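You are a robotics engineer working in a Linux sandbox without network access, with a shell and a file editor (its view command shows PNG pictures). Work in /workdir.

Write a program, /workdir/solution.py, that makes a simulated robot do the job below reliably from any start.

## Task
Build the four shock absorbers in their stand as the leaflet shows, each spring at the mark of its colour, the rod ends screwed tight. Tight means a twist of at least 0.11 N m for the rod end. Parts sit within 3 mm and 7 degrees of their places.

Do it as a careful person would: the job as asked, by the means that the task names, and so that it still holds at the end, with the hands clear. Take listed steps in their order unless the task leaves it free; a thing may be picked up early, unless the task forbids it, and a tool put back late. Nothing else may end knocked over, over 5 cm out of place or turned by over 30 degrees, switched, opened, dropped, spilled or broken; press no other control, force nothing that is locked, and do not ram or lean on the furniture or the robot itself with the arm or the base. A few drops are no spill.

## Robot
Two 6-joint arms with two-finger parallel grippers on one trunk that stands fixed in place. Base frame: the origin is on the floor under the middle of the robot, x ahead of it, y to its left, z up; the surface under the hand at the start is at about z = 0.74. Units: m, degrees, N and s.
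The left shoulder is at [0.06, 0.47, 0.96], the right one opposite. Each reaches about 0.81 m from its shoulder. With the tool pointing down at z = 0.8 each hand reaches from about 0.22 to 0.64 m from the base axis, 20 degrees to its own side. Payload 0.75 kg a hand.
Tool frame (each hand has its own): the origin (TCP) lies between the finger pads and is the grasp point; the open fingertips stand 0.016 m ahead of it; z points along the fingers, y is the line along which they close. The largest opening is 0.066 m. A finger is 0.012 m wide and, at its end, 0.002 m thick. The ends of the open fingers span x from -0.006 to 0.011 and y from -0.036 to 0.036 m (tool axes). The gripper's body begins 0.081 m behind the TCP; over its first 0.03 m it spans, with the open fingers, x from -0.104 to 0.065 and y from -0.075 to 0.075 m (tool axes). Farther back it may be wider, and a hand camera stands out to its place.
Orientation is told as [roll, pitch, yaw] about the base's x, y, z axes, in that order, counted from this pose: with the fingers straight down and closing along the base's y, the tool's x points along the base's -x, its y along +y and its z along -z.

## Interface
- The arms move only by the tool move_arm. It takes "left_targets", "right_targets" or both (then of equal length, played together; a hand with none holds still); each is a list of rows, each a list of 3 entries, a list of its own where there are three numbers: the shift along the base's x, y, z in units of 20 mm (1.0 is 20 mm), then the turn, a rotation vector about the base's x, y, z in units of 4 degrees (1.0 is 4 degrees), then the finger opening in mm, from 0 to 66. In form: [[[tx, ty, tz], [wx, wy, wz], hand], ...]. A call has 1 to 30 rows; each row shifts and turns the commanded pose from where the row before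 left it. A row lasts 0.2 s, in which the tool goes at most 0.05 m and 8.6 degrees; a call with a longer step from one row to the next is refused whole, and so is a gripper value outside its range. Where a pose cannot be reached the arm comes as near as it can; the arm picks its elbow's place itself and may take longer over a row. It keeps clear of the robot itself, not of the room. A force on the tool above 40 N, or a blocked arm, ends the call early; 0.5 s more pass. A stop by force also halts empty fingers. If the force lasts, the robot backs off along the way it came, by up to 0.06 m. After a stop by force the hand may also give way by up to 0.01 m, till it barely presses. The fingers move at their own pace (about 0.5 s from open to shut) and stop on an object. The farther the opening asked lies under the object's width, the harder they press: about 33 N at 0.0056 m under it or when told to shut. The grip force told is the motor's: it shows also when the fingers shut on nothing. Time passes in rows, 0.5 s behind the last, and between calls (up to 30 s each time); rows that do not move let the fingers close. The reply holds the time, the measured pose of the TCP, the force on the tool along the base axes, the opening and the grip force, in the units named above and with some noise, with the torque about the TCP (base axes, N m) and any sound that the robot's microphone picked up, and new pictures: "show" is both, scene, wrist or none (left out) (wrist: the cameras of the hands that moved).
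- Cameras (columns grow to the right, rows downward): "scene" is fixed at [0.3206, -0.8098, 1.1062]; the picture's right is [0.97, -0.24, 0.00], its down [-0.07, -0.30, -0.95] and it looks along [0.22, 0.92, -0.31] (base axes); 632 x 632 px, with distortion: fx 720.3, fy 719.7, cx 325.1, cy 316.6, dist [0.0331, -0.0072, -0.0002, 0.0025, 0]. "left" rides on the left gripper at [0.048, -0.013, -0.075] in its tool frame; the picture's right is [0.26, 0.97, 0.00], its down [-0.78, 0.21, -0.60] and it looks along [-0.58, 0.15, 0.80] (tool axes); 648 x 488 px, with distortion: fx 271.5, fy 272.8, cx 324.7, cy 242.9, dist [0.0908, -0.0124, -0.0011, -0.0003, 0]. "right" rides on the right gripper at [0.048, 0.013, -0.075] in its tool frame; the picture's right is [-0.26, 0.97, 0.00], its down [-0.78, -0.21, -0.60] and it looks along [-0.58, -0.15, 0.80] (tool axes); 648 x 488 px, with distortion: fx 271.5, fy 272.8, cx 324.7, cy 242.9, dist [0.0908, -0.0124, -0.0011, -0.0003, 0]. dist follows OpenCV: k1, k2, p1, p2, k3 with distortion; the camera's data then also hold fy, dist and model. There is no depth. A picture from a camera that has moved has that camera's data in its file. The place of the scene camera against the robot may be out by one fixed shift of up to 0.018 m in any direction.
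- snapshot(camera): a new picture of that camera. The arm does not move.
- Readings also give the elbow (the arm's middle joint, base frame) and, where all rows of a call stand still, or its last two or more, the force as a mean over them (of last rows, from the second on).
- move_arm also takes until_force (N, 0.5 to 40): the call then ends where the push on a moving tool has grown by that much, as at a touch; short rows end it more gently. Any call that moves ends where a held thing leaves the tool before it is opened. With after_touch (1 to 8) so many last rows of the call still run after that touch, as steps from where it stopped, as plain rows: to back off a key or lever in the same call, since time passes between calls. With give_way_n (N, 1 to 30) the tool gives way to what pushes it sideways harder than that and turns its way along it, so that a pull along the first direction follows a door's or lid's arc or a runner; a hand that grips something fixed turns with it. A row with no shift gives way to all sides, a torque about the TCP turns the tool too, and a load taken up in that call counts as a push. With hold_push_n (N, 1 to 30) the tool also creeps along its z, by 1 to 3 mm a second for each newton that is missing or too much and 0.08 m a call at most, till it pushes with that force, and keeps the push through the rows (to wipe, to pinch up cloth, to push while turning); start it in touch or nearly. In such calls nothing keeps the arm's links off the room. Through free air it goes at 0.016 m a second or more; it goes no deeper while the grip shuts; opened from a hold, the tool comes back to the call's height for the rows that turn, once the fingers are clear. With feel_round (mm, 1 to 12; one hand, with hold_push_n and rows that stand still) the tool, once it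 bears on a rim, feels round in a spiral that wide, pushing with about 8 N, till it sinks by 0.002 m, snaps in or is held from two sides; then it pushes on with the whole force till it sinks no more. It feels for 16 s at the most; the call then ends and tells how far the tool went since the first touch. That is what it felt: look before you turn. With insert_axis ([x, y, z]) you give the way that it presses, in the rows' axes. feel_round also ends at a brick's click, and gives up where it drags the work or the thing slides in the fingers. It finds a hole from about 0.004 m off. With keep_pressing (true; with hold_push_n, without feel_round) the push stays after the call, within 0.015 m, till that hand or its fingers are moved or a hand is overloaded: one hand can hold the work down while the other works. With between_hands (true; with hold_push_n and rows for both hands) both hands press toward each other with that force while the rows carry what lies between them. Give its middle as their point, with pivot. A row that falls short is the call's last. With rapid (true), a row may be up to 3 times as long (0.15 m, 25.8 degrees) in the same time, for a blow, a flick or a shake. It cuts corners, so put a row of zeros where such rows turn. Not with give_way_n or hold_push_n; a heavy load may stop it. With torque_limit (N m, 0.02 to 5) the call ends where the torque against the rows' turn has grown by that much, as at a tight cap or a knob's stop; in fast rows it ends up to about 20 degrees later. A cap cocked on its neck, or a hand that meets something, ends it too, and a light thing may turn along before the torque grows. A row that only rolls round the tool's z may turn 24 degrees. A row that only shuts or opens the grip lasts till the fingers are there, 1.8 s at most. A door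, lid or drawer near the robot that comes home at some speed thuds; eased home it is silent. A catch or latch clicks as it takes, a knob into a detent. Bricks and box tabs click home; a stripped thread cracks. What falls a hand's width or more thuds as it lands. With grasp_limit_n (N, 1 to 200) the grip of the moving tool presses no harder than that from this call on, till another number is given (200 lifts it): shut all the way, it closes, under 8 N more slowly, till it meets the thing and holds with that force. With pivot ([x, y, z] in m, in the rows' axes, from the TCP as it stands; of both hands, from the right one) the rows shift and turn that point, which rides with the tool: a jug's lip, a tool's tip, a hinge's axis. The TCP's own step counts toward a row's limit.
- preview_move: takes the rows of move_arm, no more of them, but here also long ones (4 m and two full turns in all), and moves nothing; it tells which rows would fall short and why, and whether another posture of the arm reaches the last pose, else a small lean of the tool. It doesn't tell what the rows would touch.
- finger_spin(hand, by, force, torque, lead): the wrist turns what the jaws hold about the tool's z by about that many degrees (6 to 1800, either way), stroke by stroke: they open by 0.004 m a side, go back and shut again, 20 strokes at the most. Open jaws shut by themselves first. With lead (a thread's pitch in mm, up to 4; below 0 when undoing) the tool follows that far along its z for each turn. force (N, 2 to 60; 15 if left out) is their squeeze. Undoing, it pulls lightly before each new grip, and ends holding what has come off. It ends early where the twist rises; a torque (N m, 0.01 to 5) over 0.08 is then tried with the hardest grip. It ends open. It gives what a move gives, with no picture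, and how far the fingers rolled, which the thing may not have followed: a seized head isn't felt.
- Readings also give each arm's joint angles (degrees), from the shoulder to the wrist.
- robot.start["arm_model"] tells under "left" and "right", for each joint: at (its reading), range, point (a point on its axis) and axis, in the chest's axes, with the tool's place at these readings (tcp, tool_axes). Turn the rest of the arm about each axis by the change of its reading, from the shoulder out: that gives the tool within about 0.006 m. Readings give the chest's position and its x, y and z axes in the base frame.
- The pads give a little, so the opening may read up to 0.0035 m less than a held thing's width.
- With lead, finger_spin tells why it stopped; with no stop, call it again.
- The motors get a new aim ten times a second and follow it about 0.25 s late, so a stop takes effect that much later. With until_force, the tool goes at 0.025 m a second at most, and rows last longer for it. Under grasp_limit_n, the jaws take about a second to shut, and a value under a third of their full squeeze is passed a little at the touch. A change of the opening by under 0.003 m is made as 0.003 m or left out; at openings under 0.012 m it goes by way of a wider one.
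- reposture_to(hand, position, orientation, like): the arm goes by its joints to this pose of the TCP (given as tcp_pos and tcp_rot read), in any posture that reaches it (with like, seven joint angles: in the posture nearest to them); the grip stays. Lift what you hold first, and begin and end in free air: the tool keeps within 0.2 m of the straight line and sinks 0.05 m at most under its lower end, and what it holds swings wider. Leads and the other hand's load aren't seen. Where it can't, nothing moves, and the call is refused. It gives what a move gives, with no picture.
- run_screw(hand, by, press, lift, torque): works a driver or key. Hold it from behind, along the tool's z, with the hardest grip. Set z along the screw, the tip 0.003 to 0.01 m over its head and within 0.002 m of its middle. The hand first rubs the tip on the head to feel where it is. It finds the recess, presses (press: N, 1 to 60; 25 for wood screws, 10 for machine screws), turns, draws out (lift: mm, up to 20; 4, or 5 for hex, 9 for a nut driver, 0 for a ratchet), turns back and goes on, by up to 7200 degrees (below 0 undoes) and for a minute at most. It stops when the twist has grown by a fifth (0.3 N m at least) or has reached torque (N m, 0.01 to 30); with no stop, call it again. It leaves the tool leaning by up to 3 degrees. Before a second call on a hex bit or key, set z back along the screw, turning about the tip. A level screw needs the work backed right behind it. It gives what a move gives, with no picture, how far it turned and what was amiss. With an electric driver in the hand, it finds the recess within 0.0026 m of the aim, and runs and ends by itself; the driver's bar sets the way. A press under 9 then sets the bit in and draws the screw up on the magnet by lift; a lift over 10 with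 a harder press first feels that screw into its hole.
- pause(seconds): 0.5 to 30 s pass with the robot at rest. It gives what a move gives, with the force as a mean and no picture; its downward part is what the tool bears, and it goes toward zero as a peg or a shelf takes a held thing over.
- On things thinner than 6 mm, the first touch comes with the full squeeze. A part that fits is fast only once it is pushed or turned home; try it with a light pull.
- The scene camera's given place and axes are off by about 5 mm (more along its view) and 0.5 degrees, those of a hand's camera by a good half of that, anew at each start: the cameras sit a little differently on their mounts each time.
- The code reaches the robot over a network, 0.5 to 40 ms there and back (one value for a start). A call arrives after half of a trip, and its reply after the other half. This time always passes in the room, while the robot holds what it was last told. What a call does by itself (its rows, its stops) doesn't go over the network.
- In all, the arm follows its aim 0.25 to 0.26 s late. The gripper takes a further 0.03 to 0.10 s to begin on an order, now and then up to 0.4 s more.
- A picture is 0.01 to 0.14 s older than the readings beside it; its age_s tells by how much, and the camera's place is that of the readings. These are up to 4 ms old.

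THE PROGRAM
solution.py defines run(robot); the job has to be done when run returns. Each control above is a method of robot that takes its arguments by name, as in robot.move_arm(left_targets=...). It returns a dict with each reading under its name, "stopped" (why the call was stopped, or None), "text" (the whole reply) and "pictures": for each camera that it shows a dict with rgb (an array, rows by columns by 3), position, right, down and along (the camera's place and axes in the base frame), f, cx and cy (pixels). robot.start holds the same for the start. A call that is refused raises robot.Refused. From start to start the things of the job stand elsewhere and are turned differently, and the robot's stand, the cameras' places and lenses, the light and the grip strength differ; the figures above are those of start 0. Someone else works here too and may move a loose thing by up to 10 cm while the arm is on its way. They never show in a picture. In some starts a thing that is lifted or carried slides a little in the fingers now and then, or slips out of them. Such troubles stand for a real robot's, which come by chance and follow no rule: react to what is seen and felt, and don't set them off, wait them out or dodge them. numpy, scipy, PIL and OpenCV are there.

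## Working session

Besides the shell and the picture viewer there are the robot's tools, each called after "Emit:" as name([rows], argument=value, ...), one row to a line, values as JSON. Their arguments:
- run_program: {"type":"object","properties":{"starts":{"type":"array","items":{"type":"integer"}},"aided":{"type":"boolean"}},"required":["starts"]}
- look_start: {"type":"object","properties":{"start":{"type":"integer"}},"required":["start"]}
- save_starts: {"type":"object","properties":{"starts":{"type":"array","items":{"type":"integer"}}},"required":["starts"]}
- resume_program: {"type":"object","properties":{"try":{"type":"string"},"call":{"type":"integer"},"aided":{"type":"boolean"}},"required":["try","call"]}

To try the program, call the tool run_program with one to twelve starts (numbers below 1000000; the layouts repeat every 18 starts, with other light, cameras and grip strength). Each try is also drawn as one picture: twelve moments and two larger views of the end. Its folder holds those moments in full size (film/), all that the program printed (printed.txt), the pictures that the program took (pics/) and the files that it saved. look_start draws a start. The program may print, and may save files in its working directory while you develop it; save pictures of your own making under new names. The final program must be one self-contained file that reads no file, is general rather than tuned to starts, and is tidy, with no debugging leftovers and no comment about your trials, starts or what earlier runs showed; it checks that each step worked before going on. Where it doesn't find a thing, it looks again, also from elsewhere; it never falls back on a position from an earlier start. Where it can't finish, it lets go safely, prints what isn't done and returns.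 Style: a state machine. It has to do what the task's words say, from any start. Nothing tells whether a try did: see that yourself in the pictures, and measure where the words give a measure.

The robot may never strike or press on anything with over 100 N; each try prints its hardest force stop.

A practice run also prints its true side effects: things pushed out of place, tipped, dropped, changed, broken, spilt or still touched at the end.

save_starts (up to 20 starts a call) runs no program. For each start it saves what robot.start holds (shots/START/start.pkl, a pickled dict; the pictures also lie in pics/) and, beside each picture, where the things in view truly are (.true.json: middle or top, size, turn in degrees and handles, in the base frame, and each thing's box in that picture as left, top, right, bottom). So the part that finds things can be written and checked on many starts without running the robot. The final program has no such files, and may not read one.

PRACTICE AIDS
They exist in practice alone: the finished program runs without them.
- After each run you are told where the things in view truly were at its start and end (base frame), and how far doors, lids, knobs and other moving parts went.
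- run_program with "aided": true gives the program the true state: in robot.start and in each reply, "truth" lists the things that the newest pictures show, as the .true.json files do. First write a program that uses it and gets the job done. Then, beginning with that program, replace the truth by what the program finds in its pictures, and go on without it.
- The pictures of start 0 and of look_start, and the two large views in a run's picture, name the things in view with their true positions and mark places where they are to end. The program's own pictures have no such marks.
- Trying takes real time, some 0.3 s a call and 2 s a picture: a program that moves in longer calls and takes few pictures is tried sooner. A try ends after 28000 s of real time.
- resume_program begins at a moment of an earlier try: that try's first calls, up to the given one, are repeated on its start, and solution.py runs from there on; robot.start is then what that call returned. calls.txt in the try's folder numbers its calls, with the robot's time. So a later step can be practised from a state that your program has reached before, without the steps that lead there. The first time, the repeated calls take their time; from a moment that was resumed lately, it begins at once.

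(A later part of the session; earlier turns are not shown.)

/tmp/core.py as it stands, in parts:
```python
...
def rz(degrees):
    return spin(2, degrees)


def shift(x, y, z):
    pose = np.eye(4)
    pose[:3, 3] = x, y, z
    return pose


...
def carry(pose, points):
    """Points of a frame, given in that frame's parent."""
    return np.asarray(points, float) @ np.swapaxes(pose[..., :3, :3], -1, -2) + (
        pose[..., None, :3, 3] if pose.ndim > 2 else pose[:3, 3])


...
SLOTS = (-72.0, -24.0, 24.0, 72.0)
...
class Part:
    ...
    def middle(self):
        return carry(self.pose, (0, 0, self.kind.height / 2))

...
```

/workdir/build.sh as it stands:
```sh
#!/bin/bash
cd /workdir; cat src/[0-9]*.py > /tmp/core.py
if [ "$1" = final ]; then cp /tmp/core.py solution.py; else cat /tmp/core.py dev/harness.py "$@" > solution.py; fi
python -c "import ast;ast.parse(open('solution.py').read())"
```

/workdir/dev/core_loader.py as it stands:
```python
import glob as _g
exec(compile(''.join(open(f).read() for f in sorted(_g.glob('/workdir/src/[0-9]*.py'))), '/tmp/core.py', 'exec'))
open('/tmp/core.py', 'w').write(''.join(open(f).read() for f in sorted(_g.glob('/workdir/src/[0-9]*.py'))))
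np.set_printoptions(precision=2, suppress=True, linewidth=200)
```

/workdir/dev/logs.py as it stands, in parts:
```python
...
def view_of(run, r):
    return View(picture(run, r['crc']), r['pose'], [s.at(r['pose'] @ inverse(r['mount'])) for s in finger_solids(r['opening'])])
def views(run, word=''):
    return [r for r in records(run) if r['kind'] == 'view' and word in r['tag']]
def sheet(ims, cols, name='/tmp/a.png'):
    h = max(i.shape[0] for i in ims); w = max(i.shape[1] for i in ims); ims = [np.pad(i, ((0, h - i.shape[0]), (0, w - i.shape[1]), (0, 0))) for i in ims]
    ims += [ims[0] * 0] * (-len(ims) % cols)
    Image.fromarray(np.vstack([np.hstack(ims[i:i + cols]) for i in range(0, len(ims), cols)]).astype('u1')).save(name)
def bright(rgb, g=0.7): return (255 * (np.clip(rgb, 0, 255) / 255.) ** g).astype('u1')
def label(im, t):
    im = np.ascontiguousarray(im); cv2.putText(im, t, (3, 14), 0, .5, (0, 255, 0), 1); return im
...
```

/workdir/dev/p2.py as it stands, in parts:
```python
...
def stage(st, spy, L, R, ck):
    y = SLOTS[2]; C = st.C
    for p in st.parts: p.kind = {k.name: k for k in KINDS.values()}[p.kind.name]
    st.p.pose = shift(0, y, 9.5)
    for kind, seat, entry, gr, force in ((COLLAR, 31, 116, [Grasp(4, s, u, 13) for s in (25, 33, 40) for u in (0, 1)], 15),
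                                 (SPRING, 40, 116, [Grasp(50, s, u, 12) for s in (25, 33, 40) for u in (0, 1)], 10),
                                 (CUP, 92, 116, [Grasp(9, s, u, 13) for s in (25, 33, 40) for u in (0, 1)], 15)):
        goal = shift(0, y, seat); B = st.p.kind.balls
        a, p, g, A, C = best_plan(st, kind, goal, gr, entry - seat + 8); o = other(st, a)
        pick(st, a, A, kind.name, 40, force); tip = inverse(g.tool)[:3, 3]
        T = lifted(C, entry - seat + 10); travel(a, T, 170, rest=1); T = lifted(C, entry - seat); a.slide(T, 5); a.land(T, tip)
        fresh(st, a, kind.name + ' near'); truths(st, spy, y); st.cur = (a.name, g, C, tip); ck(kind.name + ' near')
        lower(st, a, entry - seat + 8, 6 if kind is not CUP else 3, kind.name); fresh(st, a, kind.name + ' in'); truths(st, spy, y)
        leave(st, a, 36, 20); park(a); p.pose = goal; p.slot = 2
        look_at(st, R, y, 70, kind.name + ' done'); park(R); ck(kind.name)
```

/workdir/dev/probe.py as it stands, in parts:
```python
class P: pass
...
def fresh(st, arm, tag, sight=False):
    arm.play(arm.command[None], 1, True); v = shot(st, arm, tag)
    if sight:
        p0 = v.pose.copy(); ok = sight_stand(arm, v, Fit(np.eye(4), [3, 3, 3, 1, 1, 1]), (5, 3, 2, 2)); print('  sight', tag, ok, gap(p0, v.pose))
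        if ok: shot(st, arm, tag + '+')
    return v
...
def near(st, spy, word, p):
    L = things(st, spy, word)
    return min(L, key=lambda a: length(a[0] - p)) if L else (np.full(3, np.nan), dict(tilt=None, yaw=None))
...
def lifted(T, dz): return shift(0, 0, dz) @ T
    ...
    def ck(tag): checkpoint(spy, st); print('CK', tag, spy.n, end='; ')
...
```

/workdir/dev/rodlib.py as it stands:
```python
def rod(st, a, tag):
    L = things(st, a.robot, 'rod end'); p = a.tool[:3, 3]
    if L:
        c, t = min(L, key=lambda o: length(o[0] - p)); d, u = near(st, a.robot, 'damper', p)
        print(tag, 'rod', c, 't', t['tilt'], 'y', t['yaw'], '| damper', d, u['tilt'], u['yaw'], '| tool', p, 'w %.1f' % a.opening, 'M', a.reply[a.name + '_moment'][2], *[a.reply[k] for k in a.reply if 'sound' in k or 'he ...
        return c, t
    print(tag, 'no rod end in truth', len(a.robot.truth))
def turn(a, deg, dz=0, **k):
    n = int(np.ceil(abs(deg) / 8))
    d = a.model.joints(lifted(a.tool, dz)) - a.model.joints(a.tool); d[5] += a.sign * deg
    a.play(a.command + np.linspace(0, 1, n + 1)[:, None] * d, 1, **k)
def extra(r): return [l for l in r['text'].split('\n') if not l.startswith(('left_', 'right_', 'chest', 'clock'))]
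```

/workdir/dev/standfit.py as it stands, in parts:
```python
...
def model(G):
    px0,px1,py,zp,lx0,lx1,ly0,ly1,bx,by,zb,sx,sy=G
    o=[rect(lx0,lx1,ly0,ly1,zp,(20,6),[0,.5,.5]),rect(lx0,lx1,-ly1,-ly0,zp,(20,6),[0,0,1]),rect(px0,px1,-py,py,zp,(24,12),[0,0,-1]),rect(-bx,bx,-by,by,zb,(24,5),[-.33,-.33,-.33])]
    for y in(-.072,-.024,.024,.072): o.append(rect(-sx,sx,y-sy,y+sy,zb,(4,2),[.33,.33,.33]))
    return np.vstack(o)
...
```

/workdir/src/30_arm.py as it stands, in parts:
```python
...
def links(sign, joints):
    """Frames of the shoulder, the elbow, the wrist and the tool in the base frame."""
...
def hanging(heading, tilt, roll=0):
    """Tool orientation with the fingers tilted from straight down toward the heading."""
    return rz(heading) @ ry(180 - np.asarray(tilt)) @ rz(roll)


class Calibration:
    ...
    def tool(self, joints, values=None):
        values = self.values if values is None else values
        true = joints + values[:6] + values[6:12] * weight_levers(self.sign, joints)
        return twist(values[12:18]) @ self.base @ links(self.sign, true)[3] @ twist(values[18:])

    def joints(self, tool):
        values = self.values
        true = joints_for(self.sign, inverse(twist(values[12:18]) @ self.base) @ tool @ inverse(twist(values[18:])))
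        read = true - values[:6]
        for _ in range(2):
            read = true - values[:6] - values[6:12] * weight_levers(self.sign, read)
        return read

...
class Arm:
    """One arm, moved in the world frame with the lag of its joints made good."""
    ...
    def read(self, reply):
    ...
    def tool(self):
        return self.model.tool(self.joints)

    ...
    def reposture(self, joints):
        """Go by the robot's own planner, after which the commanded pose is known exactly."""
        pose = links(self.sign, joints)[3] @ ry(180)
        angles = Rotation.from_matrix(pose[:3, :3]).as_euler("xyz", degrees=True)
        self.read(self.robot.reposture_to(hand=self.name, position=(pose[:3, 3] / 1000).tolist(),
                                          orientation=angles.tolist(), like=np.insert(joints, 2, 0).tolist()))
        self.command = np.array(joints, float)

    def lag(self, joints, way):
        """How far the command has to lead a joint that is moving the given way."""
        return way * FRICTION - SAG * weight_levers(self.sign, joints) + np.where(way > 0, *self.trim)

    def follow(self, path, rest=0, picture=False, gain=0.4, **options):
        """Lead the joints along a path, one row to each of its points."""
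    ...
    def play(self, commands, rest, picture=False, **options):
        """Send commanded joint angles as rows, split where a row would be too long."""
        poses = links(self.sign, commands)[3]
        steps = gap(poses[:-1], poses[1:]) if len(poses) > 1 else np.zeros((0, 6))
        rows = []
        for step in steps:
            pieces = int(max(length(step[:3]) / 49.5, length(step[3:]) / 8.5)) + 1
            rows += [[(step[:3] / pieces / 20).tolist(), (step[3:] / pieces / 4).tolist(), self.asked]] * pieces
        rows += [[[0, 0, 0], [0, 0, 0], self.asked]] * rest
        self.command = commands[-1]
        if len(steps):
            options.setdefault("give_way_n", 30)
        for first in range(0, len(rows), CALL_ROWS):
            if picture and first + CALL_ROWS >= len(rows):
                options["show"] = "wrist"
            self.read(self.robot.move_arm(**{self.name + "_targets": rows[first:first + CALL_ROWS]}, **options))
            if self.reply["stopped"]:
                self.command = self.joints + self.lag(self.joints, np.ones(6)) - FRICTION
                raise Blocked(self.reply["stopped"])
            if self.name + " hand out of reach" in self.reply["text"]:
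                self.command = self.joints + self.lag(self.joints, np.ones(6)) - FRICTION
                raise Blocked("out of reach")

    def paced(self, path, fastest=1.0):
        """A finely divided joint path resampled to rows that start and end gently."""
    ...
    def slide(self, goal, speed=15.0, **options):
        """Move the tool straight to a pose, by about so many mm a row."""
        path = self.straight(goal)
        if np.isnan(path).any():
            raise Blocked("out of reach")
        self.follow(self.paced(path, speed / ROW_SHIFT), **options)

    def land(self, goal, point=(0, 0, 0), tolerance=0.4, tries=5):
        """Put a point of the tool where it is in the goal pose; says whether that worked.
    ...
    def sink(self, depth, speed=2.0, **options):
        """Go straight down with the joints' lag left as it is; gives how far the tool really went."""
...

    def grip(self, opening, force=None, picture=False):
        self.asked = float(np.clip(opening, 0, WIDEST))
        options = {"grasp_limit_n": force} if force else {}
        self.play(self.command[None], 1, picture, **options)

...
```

```bash
cd /workdir
python - <<'E'
s=open('src/30_arm.py').read()
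s=s.replace('''    def grip(self, opening''','''    def relax(self):
        """Put the command in the middle of the joints' friction, so that the arm does not creep."""
        self.play(np.array([self.command, self.joints + (self.lag(self.joints, 1) + self.lag(self.joints, -1)) / 2]), 0)

    def roll(self, degrees, step=23.0, rest=0, **options):
        """Turn the last joint alone, clockwise as the tool looks."""
        count = int(np.ceil(abs(degrees) / step))
        turn = links(self.sign, self.command)[3][:3, 2] * degrees / count / 4
        self.command = self.command + np.r_[np.zeros(5), self.sign * degrees]
        self.send([[[0, 0, 0], turn.tolist(), self.asked]] * count + [[[0, 0, 0], [0, 0, 0], self.asked]] * rest,
                  give_way_n=30, **options)

    def grip(self, opening''')
s=s.replace('''            options.setdefault("give_way_n", 30)
''','''            options.setdefault("give_way_n", 30)
        self.send(rows, picture, **options)

    def send(self, rows, picture=False, **options):
''')
open('src/30_arm.py','w').write(s)
E
cat > dev/p7.py <<'E'
RESUME = '/workdir/runs/023_start2/ck/0109.pkl'
TILT = 11; W = 9.0
def mz(a): return np.dot(a.reply[a.name + '_moment'], links(a.sign, a.joints)[3][:3, 2])
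def stage(st, spy, L, R, ck):
    a = L; y = SLOTS[2]; a.relax(); a.grip(22); a.slide(lifted(a.tool, 16), 6, rest=1, picture=True); rod(st, a, 'off')
    E = np.array([0.3, y, 129]); T = shift(*E) @ hanging(-49, TILT) @ shift(0, 0, -11.5)
    q = a.model.joints(T); T = T @ rz(-(165 - q[5])); print(q, a.model.joints(T))
    a.follow(a.paced(np.linspace(a.joints, a.model.joints(lifted(T, 16)), 30))); a.land(lifted(T, 13), (0, 0, 11.5)); a.sink(a.tool[2, 3] - T[2, 3], 3); a.relax()
    def tell2(tag): rod(st, a, tag + ' t=%.0f e=%s mz=%.2f' % (a.reply['clock'], (carry(a.tool, (0, 0, 11.5)) - E).round(1), mz(a)))
    fresh(st, R, 'side'); fresh(st, a, 'own'); tell2('fork'); ck('fork')
    for k in range(7):
        a.grip(W); a.play(a.command[None], 1); a.roll(165); 
        if k == 0: fresh(st, R, 'side'); fresh(st, a, 'own')
        a.roll(165); tell2('s%d' % k); ck('s')
        a.grip(22); a.roll(-330)
        if k == 4: break
    fresh(st, R, 'side'); fresh(st, a, 'own'); tell2('end')
E
sed -i "s/ '| tool', p, 'w %.1f' % a.opening, 'M', a.reply\[a.name + '_moment'\]\[2\],/ 'w %.1f' % a.opening,/" dev/rodlib.py
./build.sh dev/probe.py dev/rodlib.py dev/p7.py
```

```text
(no output)
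```

Emit:
resume_program(try="023_start2", call=109, aided=true)

```text
start 2: the program ran to its end; ended at 243 s after 15 calls; force stops 0; side effects: sh end2 is still touched; picture: runs/026_start2/film.png
truly, at the start (base frame, m): shock damper middle [0.439, 0.146, 0.766], turned -90.0 degrees; preload collar middle [0.308, 0.012, 0.753], turned 11.0 degrees; coil spring middle [0.515, -0.042, 0.778], turned -107.0 degrees; spring cup middle [0.327, -0.094, 0.756], turned 4.0 degrees; shock damper middle [0.439, 0.194, 0.766], turned -90.0 degrees; preload collar middle [0.327, 0.116, 0.753], turned 14.0 degrees; coil spring middle [0.523, -0.102, 0.778], turned 124.0 degrees; spring cup middle [0.33, -0.135, 0.756], turned 120.0 degrees; shock damper middle [0.439, 0.242, 0.766], turned -90.0 degrees; preload collar middle [0.358, 0.246, 0.753], turned -42.0 degrees; coil spring middle [0.462, -0.21, 0.778], turned -129.0 degrees; spring cup middle [0.384, -0.225, 0.756], turned 57.0 degrees; shock damper middle [0.439, 0.29, 0.766], turned -90.0 degrees; preload collar middle [0.291, 0.271, 0.753], turned 79.0 degrees; coil spring middle [0.455, -0.314, 0.769], turned 5.0 degrees; spring cup middle [0.562, -0.314, 0.747], turned -42.0 degrees
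truly, at the end (base frame, m): shock damper middle [0.437, 0.035, 0.812], turned -87.0 degrees; preload collar middle [0.308, 0.012, 0.753], turned 11.0 degrees; coil spring middle [0.515, -0.042, 0.778], turned -107.0 degrees; spring cup middle [0.327, -0.094, 0.756], turned 4.0 degrees; shock damper middle [0.439, 0.194, 0.766], turned -90.0 degrees; preload collar middle [0.327, 0.116, 0.753], turned 14.0 degrees; spring cup middle [0.33, -0.135, 0.756], turned 120.0 degrees; shock damper middle [0.439, 0.242, 0.766], turned -90.0 degrees; preload collar middle [0.358, 0.246, 0.753], turned -42.0 degrees; coil spring middle [0.462, -0.21, 0.778], turned -129.0 degrees; shock damper middle [0.439, 0.29, 0.766], turned -90.0 degrees; preload collar middle [0.291, 0.271, 0.753], turned 79.0 degrees; coil spring middle [0.455, -0.314, 0.769], turned 5.0 degrees; spring cup middle [0.562, -0.314, 0.747], turned -42.0 degrees; rod end middle [0.321, -0.026, 0.754], turned -102.0 degrees; rod end middle [0.438, 0.035, 0.872], turned -87.0 degrees
off rod [  0.6  24.  123. ] t 0 y -90.0 | damper [ 0.6 24.  62. ] 0 -90.0 w 21.9
[50.96 40.12 62.45 -3.33 64.38  0.57] [ 50.93  40.18  62.34  -3.2   64.07 164.92]
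fork t=239 e=[ 0.1 -0.3  1.2] mz=0.03 rod [  0.6  24.  123. ] t 0 y -90.0 | damper [ 0.6 24.  62. ] 0 -90.0 w 21.9
CK fork 121; ^^^^^^^^^
  File "solution.py", line 1022, in stage
    a.grip(W); a.play(a.command[None], 1); a.roll(165);
                                           ~~~~~~^^^^^
  File "solution.py", line 610, in roll
    self.send([[[0, 0, 0], turn.tolist(), self.asked]] * count + [[[0, 0, 0], [0, 0, 0], self.asked]] * rest,
    ~~~~~~~~~^^^^^^^^^^^^^^^^^^^^^^^^^^^^^^^^^^^^^^^^^^^^^^^^^^^^^^^^^^^^^^^^^^^^^^^^^^^^^^^^^^^^^^^^^^^^^^^^
              give_way_n=30, **options)
              ^^^^^^^^^^^^^^^^^^^^^^^^^
  File "solution.py", line 545, in send
    raise Blocked(self.reply["stopped"])
sol.Blocked: stopped in row 3 (left hand): the held thing left the tool; the commanded pose is now the measured one

CK end 124;
```

```bash
cd /workdir; cat > dev/p7.py <<'E'
RESUME = '/workdir/runs/026_start2/ck/0121.pkl'
W = 9.5
def mz(a): return np.dot(a.reply[a.name + '_moment'], links(a.sign, a.joints)[3][:3, 2])
def stage(st, spy, L, R, ck):
    a = L; y = SLOTS[2]; E = np.array([0.3, y, 129]); fresh(st, a, 'own')
    def tell2(tag): rod(st, a, tag + ' t=%.0f e=%s mz=%.2f f=%.0f' % (a.reply['clock'], (carry(a.tool, (0, 0, 11.5)) - E).round(1), mz(a), a.reply['left_gripper_force']))
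    for k in range(5):
        a.grip(0, 10); 
        if k == 0: tell2('shut')
        a.grip(W); a.play(a.command[None], 1)
        for j in range(3):
            a.roll(110)
            if k == 0: tell2(' ')
        tell2('s%d' % k); ck('s')
        a.grip(22); a.roll(-330)
    fresh(st, R, 'side'); fresh(st, a, 'own'); tell2('end')
E
./build.sh dev/probe.py dev/rodlib.py dev/p7.py
```

```text
(no output)
```

Emit:
resume_program(try="026_start2", call=121, aided=true)

```text
start 2: the program ran to its end; ended at 257 s after 13 calls; force stops 0; side effects: sh end2 is still touched; picture: runs/027_start2/film.png
truly, at the start (base frame, m): shock damper middle [0.439, 0.146, 0.766], turned -90.0 degrees; preload collar middle [0.308, 0.012, 0.753], turned 11.0 degrees; coil spring middle [0.515, -0.042, 0.778], turned -107.0 degrees; spring cup middle [0.327, -0.094, 0.756], turned 4.0 degrees; shock damper middle [0.439, 0.194, 0.766], turned -90.0 degrees; preload collar middle [0.327, 0.116, 0.753], turned 14.0 degrees; coil spring middle [0.523, -0.102, 0.778], turned 124.0 degrees; spring cup middle [0.33, -0.135, 0.756], turned 120.0 degrees; shock damper middle [0.439, 0.242, 0.766], turned -90.0 degrees; preload collar middle [0.358, 0.246, 0.753], turned -42.0 degrees; coil spring middle [0.462, -0.21, 0.778], turned -129.0 degrees; spring cup middle [0.384, -0.225, 0.756], turned 57.0 degrees; shock damper middle [0.439, 0.29, 0.766], turned -90.0 degrees; preload collar middle [0.291, 0.271, 0.753], turned 79.0 degrees; coil spring middle [0.455, -0.314, 0.769], turned 5.0 degrees; spring cup middle [0.562, -0.314, 0.747], turned -42.0 degrees
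truly, at the end (base frame, m): shock damper middle [0.439, 0.035, 0.812], turned -93.0 degrees; preload collar middle [0.308, 0.012, 0.753], turned 11.0 degrees; coil spring middle [0.515, -0.042, 0.778], turned -107.0 degrees; spring cup middle [0.327, -0.094, 0.756], turned 4.0 degrees; shock damper middle [0.439, 0.194, 0.766], turned -90.0 degrees; preload collar middle [0.327, 0.116, 0.753], turned 14.0 degrees; spring cup middle [0.33, -0.135, 0.756], turned 120.0 degrees; shock damper middle [0.439, 0.242, 0.766], turned -90.0 degrees; preload collar middle [0.358, 0.246, 0.753], turned -42.0 degrees; coil spring middle [0.462, -0.21, 0.778], turned -129.0 degrees; shock damper middle [0.439, 0.29, 0.766], turned -90.0 degrees; preload collar middle [0.291, 0.271, 0.753], turned 79.0 degrees; coil spring middle [0.455, -0.314, 0.769], turned 5.0 degrees; spring cup middle [0.562, -0.314, 0.747], turned -42.0 degrees; rod end middle [0.321, -0.026, 0.754], turned -102.0 degrees; rod end middle [0.441, 0.036, 0.871], turned -150.0 degrees
shut t=241 e=[-0.4 -0.7  1.5] mz=0.10 f=14 rod [  0.6  24.  123. ] t 0 y -82.0 | damper [ 0.6 24.  63. ] 0 -85.0 w 8.6
  t=245 e=[ 1.  -0.8  2.3] mz=-0.05 f=1 rod [  1.6  23.  123. ] t 1 y -165.0 | damper [ 0.6 24.  63. ] 1 -94.0 w 9.5
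  t=246 e=[ 0.5 -1.2  2.7] mz=-0.04 f=1 rod [  1.6  23.  123. ] t 1 y 90.0 | damper [ 0.6 23.  63. ] 1 -94.0 w 9.7
  t=248 e=[ 0.3 -1.1  2. ] mz=0.04 f=1 rod [  0.6  23.  122. ] t 0 y -18.0 | damper [ 0.6 23.  63. ] 1 -94.0 w 9.5
s0 t=248 e=[ 0.3 -1.1  2. ] mz=0.04 f=1 rod [  0.6  23.  122. ] t 0 y -18.0 | damper [ 0.6 23.  63. ] 1 -94.0 w 9.5
CK s 128; '], st.arms['right'], ck)
         ~~~~~^^^^^^^^^^^^^^^^^^^^^^^^^^^^^^^^^^^^^^^^^^^^^^^^
  File "solution.py", line 1022, in stage
    a.roll(110)
    ~~~~~~^^^^^
  File "solution.py", line 610, in roll
    self.send([[[0, 0, 0], turn.tolist(), self.asked]] * count + [[[0, 0, 0], [0, 0, 0], self.asked]] * rest,
    ~~~~~~~~~^^^^^^^^^^^^^^^^^^^^^^^^^^^^^^^^^^^^^^^^^^^^^^^^^^^^^^^^^^^^^^^^^^^^^^^^^^^^^^^^^^^^^^^^^^^^^^^^
              give_way_n=30, **options)
              ^^^^^^^^^^^^^^^^^^^^^^^^^
  File "solution.py", line 545, in send
    raise Blocked(self.reply["stopped"])
sol.Blocked: stopped in row 5 (left hand): the held thing left the tool; the commanded pose is now the measured one

CK end 134;
```

```bash
cd /workdir; cat > dev/p7.py <<'E'
RESUME = '/workdir/runs/026_start2/ck/0121.pkl'
def mz(a): return np.dot(a.reply[a.name + '_moment'], links(a.sign, a.joints)[3][:3, 2])
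def stage(st, spy, L, R, ck):
    a = L; y = SLOTS[2]; E = np.array([0.3, y, 129]); fresh(st, a, 'own')
    def tell2(tag): rod(st, a, tag + ' t=%.0f e=%s mz=%.2f f=%.0f' % (a.reply['clock'], (carry(a.tool, (0, 0, 11.5)) - E).round(1), mz(a), a.reply['left_gripper_force']))
    a.roll(25)
    for k in range(11):
        a.grip(0, 9); a.roll(180); tell2('s%d' % k); ck('s')
        if a.opening > 9: break
        a.grip(20); a.roll(-180)
    fresh(st, R, 'side'); fresh(st, a, 'own'); tell2('end')
E
./build.sh dev/probe.py dev/rodlib.py dev/p7.py
```

```text
(no output)
```

Emit:
resume_program(try="026_start2", call=121, aided=true)

```text
start 2: the program ran to its end; ended at 319 s after 48 calls; force stops 0; side effects: none; picture: runs/028_start2/film.png
truly, at the start (base frame, m): shock damper middle [0.439, 0.146, 0.766], turned -90.0 degrees; preload collar middle [0.308, 0.012, 0.753], turned 11.0 degrees; coil spring middle [0.515, -0.042, 0.778], turned -107.0 degrees; spring cup middle [0.327, -0.094, 0.756], turned 4.0 degrees; shock damper middle [0.439, 0.194, 0.766], turned -90.0 degrees; preload collar middle [0.327, 0.116, 0.753], turned 14.0 degrees; coil spring middle [0.523, -0.102, 0.778], turned 124.0 degrees; spring cup middle [0.33, -0.135, 0.756], turned 120.0 degrees; shock damper middle [0.439, 0.242, 0.766], turned -90.0 degrees; preload collar middle [0.358, 0.246, 0.753], turned -42.0 degrees; coil spring middle [0.462, -0.21, 0.778], turned -129.0 degrees; spring cup middle [0.384, -0.225, 0.756], turned 57.0 degrees; shock damper middle [0.439, 0.29, 0.766], turned -90.0 degrees; preload collar middle [0.291, 0.271, 0.753], turned 79.0 degrees; coil spring middle [0.455, -0.314, 0.769], turned 5.0 degrees; spring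 cup middle [0.562, -0.314, 0.747], turned -42.0 degrees
truly, at the end (base frame, m): shock damper middle [0.437, 0.035, 0.811], turned -93.0 degrees; preload collar middle [0.308, 0.012, 0.753], turned 11.0 degrees; coil spring middle [0.515, -0.042, 0.778], turned -107.0 degrees; spring cup middle [0.327, -0.094, 0.756], turned 4.0 degrees; shock damper middle [0.439, 0.194, 0.766], turned -90.0 degrees; preload collar middle [0.327, 0.116, 0.753], turned 14.0 degrees; spring cup middle [0.33, -0.135, 0.756], turned 120.0 degrees; shock damper middle [0.439, 0.242, 0.766], turned -90.0 degrees; preload collar middle [0.358, 0.246, 0.753], turned -42.0 degrees; coil spring middle [0.462, -0.21, 0.778], turned -129.0 degrees; shock damper middle [0.439, 0.29, 0.766], turned -90.0 degrees; preload collar middle [0.291, 0.271, 0.753], turned 79.0 degrees; coil spring middle [0.455, -0.314, 0.769], turned 5.0 degrees; spring cup middle [0.562, -0.314, 0.747], turned -42.0 degrees; rod end middle [0.321, -0.026, 0.754], turned -102.0 degrees; rod end middle [0.437, 0.035, 0.868], turned 93.0 degrees
s0 t=244 e=[-0.9 -1.8  2.8] mz=-0.08 f=10 rod [ -0.4  22.  123. ] t 1 y 92.0 | damper [ 0.6 23.  63. ] 1 -94.0 w 6.8
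CK s 125; s1 t=251 e=[-2.7 -4.9  3.7] mz=-0.02 f=25 rod [ -1.4  18.  123. ] t 4 y -88.0 | damper [-0.4 21.  63. ] 4 -93.0 w 6.2
CK s 129; s2 t=258 e=[-2.  -3.9  3.7] mz=-0.08 f=21 rod [ -1.4  19.  122. ] t 3 y 92.0 | damper [-0.4 22.  63. ] 3 -93.0 w 6.3
CK s 133; s3 t=265 e=[-1.5 -3.9  5. ] mz=-0.12 f=24 rod [ -0.4  19.  122. ] t 3 y -88.0 | damper [ 0.6 22.  63. ] 3 -94.0 w 6.0
CK s 137; s4 t=272 e=[-0.9 -3.9  4.9] mz=-0.01 f=24 rod [  0.6  19.  122. ] t 3 y 92.0 | damper [ 0.6 22.  63. ] 3 -94.0 w 6.0
CK s 141; s5 t=279 e=[-1.  -3.3  4.9] mz=-0.12 f=24 rod [ -0.4  19.  121. ] t 3 y -88.0 | damper [ 0.6 22.  63. ] 3 -94.0 w 6.0
CK s 145; s6 t=286 e=[-1.1 -3.8  4.4] mz=-0.05 f=25 rod [ -0.4  19.  121. ] t 3 y 92.0 | damper [ 0.6 22.  63. ] 3 -94.0 w 6.0
CK s 149; s7 t=293 e=[ 1.  -2.   5.3] mz=0.04 f=12 rod [  1.6  20.  121. ] t 2 y -88.0 | damper [ 1.6 22.  63. ] 2 -94.0 w 6.4
CK s 153; s8 t=299 e=[ 1.1 -2.2  5.3] mz=0.02 f=11 rod [  1.6  20.  120. ] t 2 y 92.0 | damper [ 1.6 22.  63. ] 2 -94.0 w 6.3
CK s 157; s9 t=307 e=[ 1.5 -2.   5.2] mz=0.06 f=10 rod [  2.6  20.  120. ] t 2 y -88.0 | damper [ 1.6 22.  63. ] 2 -94.0 w 6.4
CK s 161; s10 t=314 e=[ 0.7 -1.3  4.8] mz=-0.09 f=10 rod [  1.6  21.  119. ] t 2 y 92.0 | damper [ 1.6 23.  63. ] 2 -94.0 w 6.4
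CK s 165; end t=319 e=[ 1.1 -1.6  4.8] mz=0.04 f=0 rod [  0.6  24.  119. ] t 0 y 93.0 | damper [ 0.6 24.  62. ] 0 -93.0 w 20.4
CK end 169;
```

```bash
cd /workdir; cat > dev/p7.py <<'E'
RESUME = '/workdir/runs/028_start2/ck/0169.pkl'
def mz(a): return np.dot(a.reply[a.name + '_moment'], links(a.sign, a.joints)[3][:3, 2])
def stage(st, spy, L, R, ck):
    a = L; y = SLOTS[2]; E = np.array([0.3, y, 125]); fresh(st, a, 'own')
    T = a.tool; T[:3, 3] += E - carry(T, (0, 0, 11.5))
    a.slide(lifted(T, 14), 4); a.land(lifted(T, 11), (0, 0, 11.5)); a.sink(a.tool[2, 3] - T[2, 3], 3); a.relax(); a.roll(-3); ck('recentred')
    print((carry(a.tool, (0, 0, 11.5)) - E).round(1))
    a.grip(0, 200); q0 = a.joints[5]; c0 = a.command[5]
    for k in range(30):
        a.roll(10, rest=3); c, t = near(st, spy, 'rod end', E); d, u = near(st, spy, 'damper', E)
        print('%d lag%.1f m%.2f w%.1f f%.0f r%d d%d t%d z%d' % (10 * k + 10, (a.joints[5] - q0) - (a.command[5] - c0), mz(a), a.opening, a.reply['left_gripper_force'], t['yaw'], u['yaw'], u['tilt'], d[2]), *[l for l in extra(a.reply) if 'mean' not in l and 'allow' not in l], end='; ')
        if k == 17: ck('half')
    print(extra(a.reply), [t for t in spy.truth if 'stand' in t['name']])
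E
./build.sh dev/probe.py dev/rodlib.py dev/p7.py
```

```text
(no output)
```

Emit:
resume_program(try="028_start2", call=169, aided=true)

```text
start 2: the program ran to its end; ended at 364 s after 34 calls; force stops 0; side effects: sh end2 is still touched; picture: runs/029_start2/film.png
truly, at the start (base frame, m): shock damper middle [0.439, 0.146, 0.766], turned -90.0 degrees; preload collar middle [0.308, 0.012, 0.753], turned 11.0 degrees; coil spring middle [0.515, -0.042, 0.778], turned -107.0 degrees; spring cup middle [0.327, -0.094, 0.756], turned 4.0 degrees; shock damper middle [0.439, 0.194, 0.766], turned -90.0 degrees; preload collar middle [0.327, 0.116, 0.753], turned 14.0 degrees; coil spring middle [0.523, -0.102, 0.778], turned 124.0 degrees; spring cup middle [0.33, -0.135, 0.756], turned 120.0 degrees; shock damper middle [0.439, 0.242, 0.766], turned -90.0 degrees; preload collar middle [0.358, 0.246, 0.753], turned -42.0 degrees; coil spring middle [0.462, -0.21, 0.778], turned -129.0 degrees; spring cup middle [0.384, -0.225, 0.756], turned 57.0 degrees; shock damper middle [0.439, 0.29, 0.766], turned -90.0 degrees; preload collar middle [0.291, 0.271, 0.753], turned 79.0 degrees; coil spring middle [0.455, -0.314, 0.769], turned 5.0 degrees; spring cup middle [0.562, -0.314, 0.747], turned -42.0 degrees
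truly, at the end (base frame, m): shock damper middle [0.442, 0.03, 0.813], turned -97.0 degrees; preload collar middle [0.308, 0.012, 0.753], turned 11.0 degrees; coil spring middle [0.515, -0.042, 0.778], turned -107.0 degrees; spring cup middle [0.327, -0.094, 0.756], turned 4.0 degrees; shock damper middle [0.44, 0.194, 0.766], turned -90.0 degrees; preload collar middle [0.327, 0.116, 0.753], turned 14.0 degrees; spring cup middle [0.33, -0.135, 0.756], turned 120.0 degrees; shock damper middle [0.44, 0.242, 0.766], turned -90.0 degrees; preload collar middle [0.358, 0.246, 0.753], turned -42.0 degrees; coil spring middle [0.462, -0.21, 0.778], turned -129.0 degrees; shock damper middle [0.44, 0.29, 0.766], turned -90.0 degrees; preload collar middle [0.291, 0.271, 0.753], turned 78.0 degrees; coil spring middle [0.455, -0.314, 0.769], turned 5.0 degrees; spring cup middle [0.562, -0.314, 0.747], turned -42.0 degrees; rod end middle [0.321, -0.027, 0.754], turned -102.0 degrees; rod end middle [0.432, 0.027, 0.868], turned -97.0 degrees
CK recentred 177; [ 0.1 -0.3 -0.6]
10 lag1.0 m-0.18 w6.4 f33 r85 d-92 t3 z63; 20 lag0.9 m-0.04 w6.5 f33 r75 d-91 t4 z63; 30 lag0.6 m-0.17 w6.8 f33 r65 d-91 t4 z63; 40 lag0.9 m-0.14 w7.0 f33 r55 d-90 t4 z63; 50 lag0.9 m-0.13 w7.0 f34 r45 d-90 t4 z63; 60 lag0.9 m-0.14 w7.2 f34 r34 d-90 t4 z63; 70 lag0.6 m-0.12 w7.2 f33 r23 d-90 t2 z63; 80 lag-0.1 m0.02 w6.9 f33 r14 d-90 t1 z63; 90 lag0.3 m-0.07 w6.6 f33 r4 d-90 t2 z63; 100 lag0.7 m-0.05 w6.2 f33 r-6 d-90 t2 z63; 110 lag0.7 m0.05 w6.0 f33 r-17 d-91 t2 z63; 120 lag0.1 m0.06 w5.9 f33 r-27 d-91 t2 z63; 130 lag0.6 m-0.04 w5.9 f33 r-36 d-94 t1 z63; 140 lag0.6 m-0.07 w5.8 f33 r-46 d-94 t0 z63; 150 lag0.6 m-0.02 w5.8 f33 r-56 d-94 t1 z63; 160 lag0.8 m-0.03 w5.8 f33 r-66 d-94 t2 z63; 170 lag1.4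 m-0.25 w5.9 f33 r-75 d-95 t3 z63; 180 lag1.9 m-0.15 w5.9 f33 r-84 d-97 t5 z63; CK half 196; 190 lag2.5 m-0.33 w6.0 f33 r-92 d-97 t5 z63; 200 lag2.3 m-0.35 w6.0 f33 r-101 d-100 t8 z64; 210 lag2.9 m-0.47 w7.2 f33 r-103 d-101 t8 z64; 220 lag2.8 m-0.47 w8.5 f33 r-103 d-101 t8 z64; 230 lag2.7 m-0.36 w9.3 f33 r-102 d-101 t8 z64; 240 lag2.8 m-0.38 w10.1 f34 r-102 d-100 t8 z64; ^^^
  File "solution.py", line 1020, in stage
    a.roll(10, rest=3); c, t = near(st, spy, 'rod end', E); d, u = near(st, spy, 'damper', E)
    ~~~~~~^^^^^^^^^^^^
  File "solution.py", line 610, in roll
    self.send([[[0, 0, 0], turn.tolist(), self.asked]] * count + [[[0, 0, 0], [0, 0, 0], self.asked]] * rest,
    ~~~~~~~~~^^^^^^^^^^^^^^^^^^^^^^^^^^^^^^^^^^^^^^^^^^^^^^^^^^^^^^^^^^^^^^^^^^^^^^^^^^^^^^^^^^^^^^^^^^^^^^^^
              give_way_n=30, **options)
              ^^^^^^^^^^^^^^^^^^^^^^^^^
  File "solution.py", line 545, in send
    raise Blocked(self.reply["stopped"])
sol.Blocked: stopped in row 3 (left hand): the held thing left the tool; the commanded pose is now the measured one

CK end 203;
```

```bash
cd /workdir
cat > dev/p7.py <<'E'
RESUME = '/workdir/runs/022_start2/ck/0097.pkl'
def stage(st, spy, L, R, ck):
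    y = SLOTS[2]; a = L; C0 = shift(0, 1.3, 0) @ st.C; tip = (0.5, 0, 28.9); fresh(st, a, 'own')
    for off in ((4, 0), (0, 4), (-3, 0), (0, -3), (2.3, 0), (0, 2.3), (-1.7, 0), (0, -1.7), (1.2, 0), (0, 1.2)):
        C = shift(*off, 0) @ C0
        a.land(lifted(C, 3), tip, 0.3); e = carry(a.tool, tip) - carry(C0, tip)
        a.sink(8, 1.5); e2 = carry(a.tool, tip) - carry(C0, tip); rod(st, a, '%s -> %s' % (e.round(1), e2.round(1)))
        a.sink(-8, 2); a.slide(lifted(C, 6), 3)
        c, t = near(st, spy, 'damper', (0, y, 60))
        if c[2] > 64: print('lifted', c); break
E
./build.sh dev/probe.py dev/rodlib.py dev/p7.py
```

```text
(no output)
```

Emit:
resume_program(try="022_start2", call=97, aided=true)

```text
start 2: the program ran to its end; ended at 277 s after 43 calls; force stops 0; side effects: sh end2 is still touched; picture: runs/030_start2/film.png
truly, at the start (base frame, m): shock damper middle [0.439, 0.146, 0.766], turned -90.0 degrees; preload collar middle [0.308, 0.012, 0.753], turned 11.0 degrees; coil spring middle [0.515, -0.042, 0.778], turned -107.0 degrees; spring cup middle [0.327, -0.094, 0.756], turned 4.0 degrees; shock damper middle [0.439, 0.194, 0.766], turned -90.0 degrees; preload collar middle [0.327, 0.116, 0.753], turned 14.0 degrees; coil spring middle [0.523, -0.102, 0.778], turned 124.0 degrees; spring cup middle [0.33, -0.135, 0.756], turned 120.0 degrees; shock damper middle [0.439, 0.242, 0.766], turned -90.0 degrees; preload collar middle [0.358, 0.246, 0.753], turned -42.0 degrees; coil spring middle [0.462, -0.21, 0.778], turned -129.0 degrees; spring cup middle [0.384, -0.225, 0.756], turned 57.0 degrees; shock damper middle [0.439, 0.29, 0.766], turned -90.0 degrees; preload collar middle [0.291,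 0.271, 0.753], turned 79.0 degrees; coil spring middle [0.455, -0.314, 0.769], turned 5.0 degrees; spring cup middle [0.562, -0.314, 0.747], turned -42.0 degrees
truly, at the end (base frame, m): shock damper middle [0.436, 0.036, 0.821], turned -90.0 degrees; preload collar middle [0.308, 0.012, 0.753], turned 11.0 degrees; coil spring middle [0.515, -0.042, 0.778], turned -107.0 degrees; spring cup middle [0.327, -0.094, 0.756], turned 4.0 degrees; shock damper middle [0.439, 0.194, 0.766], turned -90.0 degrees; preload collar middle [0.327, 0.116, 0.753], turned 14.0 degrees; spring cup middle [0.33, -0.135, 0.756], turned 120.0 degrees; shock damper middle [0.439, 0.242, 0.766], turned -90.0 degrees; preload collar middle [0.358, 0.246, 0.753], turned -42.0 degrees; coil spring middle [0.462, -0.21, 0.778], turned -129.0 degrees; shock damper middle [0.439, 0.29, 0.766], turned -90.0 degrees; preload collar middle [0.291, 0.271, 0.753], turned 79.0 degrees; coil spring middle [0.455, -0.314, 0.769], turned 5.0 degrees; spring cup middle [0.562, -0.314, 0.747], turned -42.0 degrees; rod end middle [0.321, -0.026, 0.754], turned -102.0 degrees; rod end middle [0.436, 0.037, 0.881], turned -89.0 degrees
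[4.7 1.  2.3] -> [ 5.7 -0.1 -1.9] rod [  5.6  23.  127. ] t 1 y -90.0 | damper [ 1.6 23.  63. ] 1 -90.0 w 5.9
[0.3 4.1 3.4] -> [ 1.7  3.4 -2.1] rod [  1.6  27.  126. ] t 1 y -90.0 | damper [ 1.6 23.  62. ] 0 -90.0 w 5.9
[-2.2 -0.3  3.4] -> [-2.1 -0.6 -1.8] rod [ -1.4  23.  127. ] t 1 y -90.0 | damper [ 0.6 24.  62. ] 0 -90.0 w 5.9
[ 0.4 -3.8  3.7] -> [ 1.6 -4.3 -2. ] rod [  1.6  19.  127. ] t 1 y -90.0 | damper [ 1.6 23.  63. ] 1 -90.0 w 5.9
[ 2.3 -0.2  3.7] -> [ 2.1 -0.1 -4.5] rod [  2.6  23.  124. ] t 0 y -90.0 | damper [ 1.6 24.  63. ] 1 -90.0 w 5.9
[-0.1  2.   3.4] -> [-0.2  2.  -4.9] rod [ -0.4  25.  124. ] t 1 y -90.0 | damper [ 0.6 25.  63. ] 1 -90.0 w 5.9
lifted [-0.4 25.  72. ]
CK end 140;
```

```bash
cd /workdir
sed -i "s/pick(st, a, A, kind.name, 40, force)/pick(st, a, A, kind.name, 40, force); ck('picked')/" dev/p2.py; ./build.sh dev/probe.py dev/p2.py
```

```text
(no output)
```

Emit:
resume_program(try="017_start2", call=50, aided=true)

```text
start 2: the program ran to its end; ended at 307 s after 108 calls; force stops 0; side effects: none; picture: runs/031_start2/film.png
truly, at the start (base frame, m): shock damper middle [0.439, 0.146, 0.766], turned -90.0 degrees; preload collar middle [0.308, 0.012, 0.753], turned 11.0 degrees; coil spring middle [0.515, -0.042, 0.778], turned -107.0 degrees; spring cup middle [0.327, -0.094, 0.756], turned 4.0 degrees; shock damper middle [0.439, 0.194, 0.766], turned -90.0 degrees; preload collar middle [0.327, 0.116, 0.753], turned 14.0 degrees; coil spring middle [0.523, -0.102, 0.778], turned 124.0 degrees; spring cup middle [0.33, -0.135, 0.756], turned 120.0 degrees; shock damper middle [0.439, 0.242, 0.766], turned -90.0 degrees; preload collar middle [0.358, 0.246, 0.753], turned -42.0 degrees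; coil spring middle [0.462, -0.21, 0.778], turned -129.0 degrees; spring cup middle [0.384, -0.225, 0.756], turned 57.0 degrees; shock damper middle [0.439, 0.29, 0.766], turned -90.0 degrees; preload collar middle [0.291, 0.271, 0.753], turned 79.0 degrees; coil spring middle [0.455, -0.314, 0.769], turned 5.0 degrees; spring cup middle [0.562, -0.314, 0.747], turned -42.0 degrees
truly, at the end (base frame, m): shock damper middle [0.437, 0.035, 0.811], turned -90.0 degrees; preload collar middle [0.308, 0.012, 0.753], turned 11.0 degrees; coil spring middle [0.437, 0.036, 0.819], turned -93.0 degrees; spring cup middle [0.437, 0.035, 0.849], turned 11.0 degrees; shock damper middle [0.439, 0.194, 0.766], turned -90.0 degrees; preload collar middle [0.437, 0.035, 0.785], turned 1.0 degrees; spring cup middle [0.33, -0.135, 0.756], turned 120.0 degrees; shock damper middle [0.439, 0.242, 0.766], turned -90.0 degrees; preload collar middle [0.358, 0.246, 0.753], turned -42.0 degrees; coil spring middle [0.462, -0.21, 0.778], turned -129.0 degrees; spring cup middle [0.384, -0.225, 0.756], turned 57.0 degrees; shock damper middle [0.439, 0.29, 0.766], turned -90.0 degrees; preload collar middle [0.291, 0.271, 0.753], turned 79.0 degrees; coil spring middle [0.455, -0.314, 0.769], turned 5.0 degrees; spring cup middle [0.562, -0.314, 0.747], turned -42.0 degrees; rod end middle [0.321, -0.026, 0.754], turned -102.0 degrees
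 p=[ 76.73 -52.41 108.82] err=[-1.33  1.53  1.09  0.19  0.03  0.23] w=40.0 f=0.1 | spring [ 78.6 -53.   29. ] tilt 0 yaw -107.0
down t=197 n=93 r p=[ 77.82 -54.82  62.4 ] err=[-0.24 -0.88 -0.33 -0.15  0.35 -0.1 ] w=40.0 f=0.1
grip t=199 n=94 r p=[ 77.63 -55.23  60.93] w=22.8 f=9.0
shut t=200 n=95 r p=[ 77.63 -55.23  60.93] err=[-0.43 -1.29 -1.81 -0.27  0.53 -0.26] w=22.8 f=9.0 | spring [ 78.6 -53.   29. ] tilt 1 yaw -108.0
up t=202 n=96 r p=[ 79.33 -54.77 110.28] w=22.8 f=9.0 | spring [ 80.6 -53.   79. ] tilt 0 yaw -108.0
CK picked 96;   truth damper [ 0.6 24.  62. ] t0 y-90.0 [ 10. 115.]; spring [  0.6  26.  148. ] t1 y-92.0 [118. 177.]; collar [ 0.6 24.  36. ] t0 y2.0 [32. 41.];
CK spring near 103;   shortfalls -0.4 0.1 0.7 0.2 0.5 0.7 0.6 1.2 0.3 -1.6 0.7 1.1 0.8 6.5 went 77.5
  truth damper [ 0.6 25.  63. ] t2 y-90.0 [ 10. 116.]; spring [ 1.6 26.  70. ] t2 y-93.0 [ 41. 100.]; collar [ 0.6 24.  37. ] t2 y1.0 [32. 42.];
  sight spring done True [-0.76 -0.3   0.11  0.05 -0.12 -0.13]
  truth damper [ 0.6 24.  62. ] t0 y-90.0 [ 10. 115.]; spring [ 0.6 25.  70. ] t0 y-93.0 [41. 99.]; collar [ 0.6 24.  36. ] t0 y1.0 [32. 41.];
CK spring 126; cup left 3.6 33 1 [-109.4 -105.     7. ]
hover t=258 n=127 l p=[-107.21  -94.96   63.43] err=[-0.6  -0.37  0.92 -0.29 -0.12  0.12] w=39.6 f=0.0 | cup [-109.4 -105.     7. ] tilt 0 yaw 4.0
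down t=263 n=130 l p=[-105.49  -94.98   19.01] err=[ 1.12 -0.38  1.5  -0.35 -0.07 -0.15] w=39.6 f=0.0
grip t=265 n=131 l p=[-104.27  -95.66   18.27] w=24.1 f=16.2
shut t=266 n=132 l p=[-104.17  -95.76   18.27] err=[ 2.44 -1.16  0.77 -0.46 -0.12  0.1 ] w=24.1 f=16.2 | cup [-107.4 -106.     7. ] tilt 0 yaw 3.0
up t=268 n=133 l p=[-105.    -93.97   66.19] w=24.1 f=16.1 | cup [-107.4 -104.    55. ] tilt 0 yaw 3.0
CK picked 133;   truth damper [ 0.6 24.  62. ] t0 y-90.0 [ 10. 115.]; spring [ 0.6 25.  70. ] t0 y-93.0 [41. 99.]; cup [ -0.4  24.  122. ] t1 y10.0 [115. 129.]; collar [ 0.6 24.  36. ] t0 y1.0 [32. 41.];
CK cup near 140;   shortfalls 0.9 1.7 0.2 0.9 1.1 1.0 1.4 2.1 5.1 went 21.9
  truth damper [ 0.6 24.  63. ] t1 y-90.0 [ 10. 115.]; spring [ 0.6 24.  70. ] t1 y-93.0 [41. 99.]; cup [  0.6  23.  100. ] t1 y11.0 [ 93. 107.]; collar [ 0.6 24.  37. ] t1 y1.0 [32. 41.];
  sight cup done True [-0.79 -0.14  0.67 -0.09  0.   -0.17]
  truth damper [ 0.6 24.  62. ] t0 y-90.0 [ 10. 115.]; spring [ 0.6 25.  70. ] t0 y-93.0 [41. 99.]; cup [  0.6  24.  100. ] t0 y11.0 [ 93. 107.]; collar [ 0.6 24.  36. ] t0 y1.0 [32. 41.];
CK cup 158; CK end 158;
```

```bash
cd /workdir; cut -c1-260 runs/031_start2/printed.txt | head -16; python - <<'E'
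exec(open('dev/logs.py').read())
run='runs/031_start2'; ims=[]
for r in views(run):
    if r['tag'].endswith('done'): continue
    v=view_of(run,r); ims+= [label(cv2.resize(bright(v.rgb),(400,301)),r['tag'])]
sheet(ims,4); print(len(ims))
E
```

```text
collar right 3.3 33 1 [-109.4  105.     4.5]
hover t=124 n=52 r p=[-118.45   97.59   58.54] err=[-2.49  1.13  1.03  0.21 -0.14  0.61] w=40.0 f=0.0 | collar [-109.4  105.     4. ] tilt 0 yaw 14.0
down t=130 n=56 r p=[-115.31   96.9    15.16] err=[ 0.64  0.45  2.65  0.35 -0.07 -0.12] w=40.0 f=0.0
grip t=132 n=57 r p=[-112.14   97.25   15.23] w=24.0 f=13.0
shut t=133 n=58 r p=[-112.14   97.25   15.23] err=[ 3.81  0.8   2.72  0.57 -0.26 -0.22] w=24.0 f=12.8 | collar [-107.4  104.     5. ] tilt 1 yaw 16.0
up t=135 n=59 r p=[-114.88   95.84   60.55] w=24.0 f=12.5 | collar [-110.4  102.    50. ] tilt 1 yaw 16.0
CK picked 59;   truth damper [ 0.6 24.  62. ] t0 y-90.0 [ 10. 115.]; collar [ -1.4  22.  117. ] t1 y1.0 [112. 122.];
CK collar near 65;   shortfalls 1.8 2.1 1.4 1.5 1.7 1.9 1.7 2.0 2.3 2.3 1.2 2.5 3.2 4.8 went 79.2
  truth damper [-0.4 22.  63. ] t2 y-90.0 [ 10. 116.]; collar [-0.4 23.  37. ] t1 y2.0 [33. 42.];
  sight collar done True [-0.54 -0.35  0.25 -0.03 -0.02 -0.04]
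  truth damper [ 0.6 24.  62. ] t0 y-90.0 [ 10. 115.]; collar [ 0.6 24.  36. ] t0 y2.0 [32. 41.];
CK collar 88; spring right 0.5 25 0 [ 78.6 -53.   29. ]
hover t=191 n=89 r p=[ 76.73 -52.41 108.82] err=[-1.33  1.53  1.09  0.19  0.03  0.23] w=40.0 f=0.1 | spring [ 78.6 -53.   29. ] tilt 0 yaw -107.0
down t=197 n=93 r p=[ 77.82 -54.82  62.4 ] err=[-0.24 -0.88 -0.33 -0.15  0.35 -0.1 ] w=40.0 f=0.1
grip t=199 n=94 r p=[ 77.63 -55.23  60.93] w=22.8 f=9.0
shut t=200 n=95 r p=[ 77.63 -55.23  60.93] err=[-0.43 -1.29 -1.81 -0.27  0.53 -0.26] w=22.8 f=9.0 | spring [ 78.6 -53.   29. ] tilt 1 yaw -108.0
18
```

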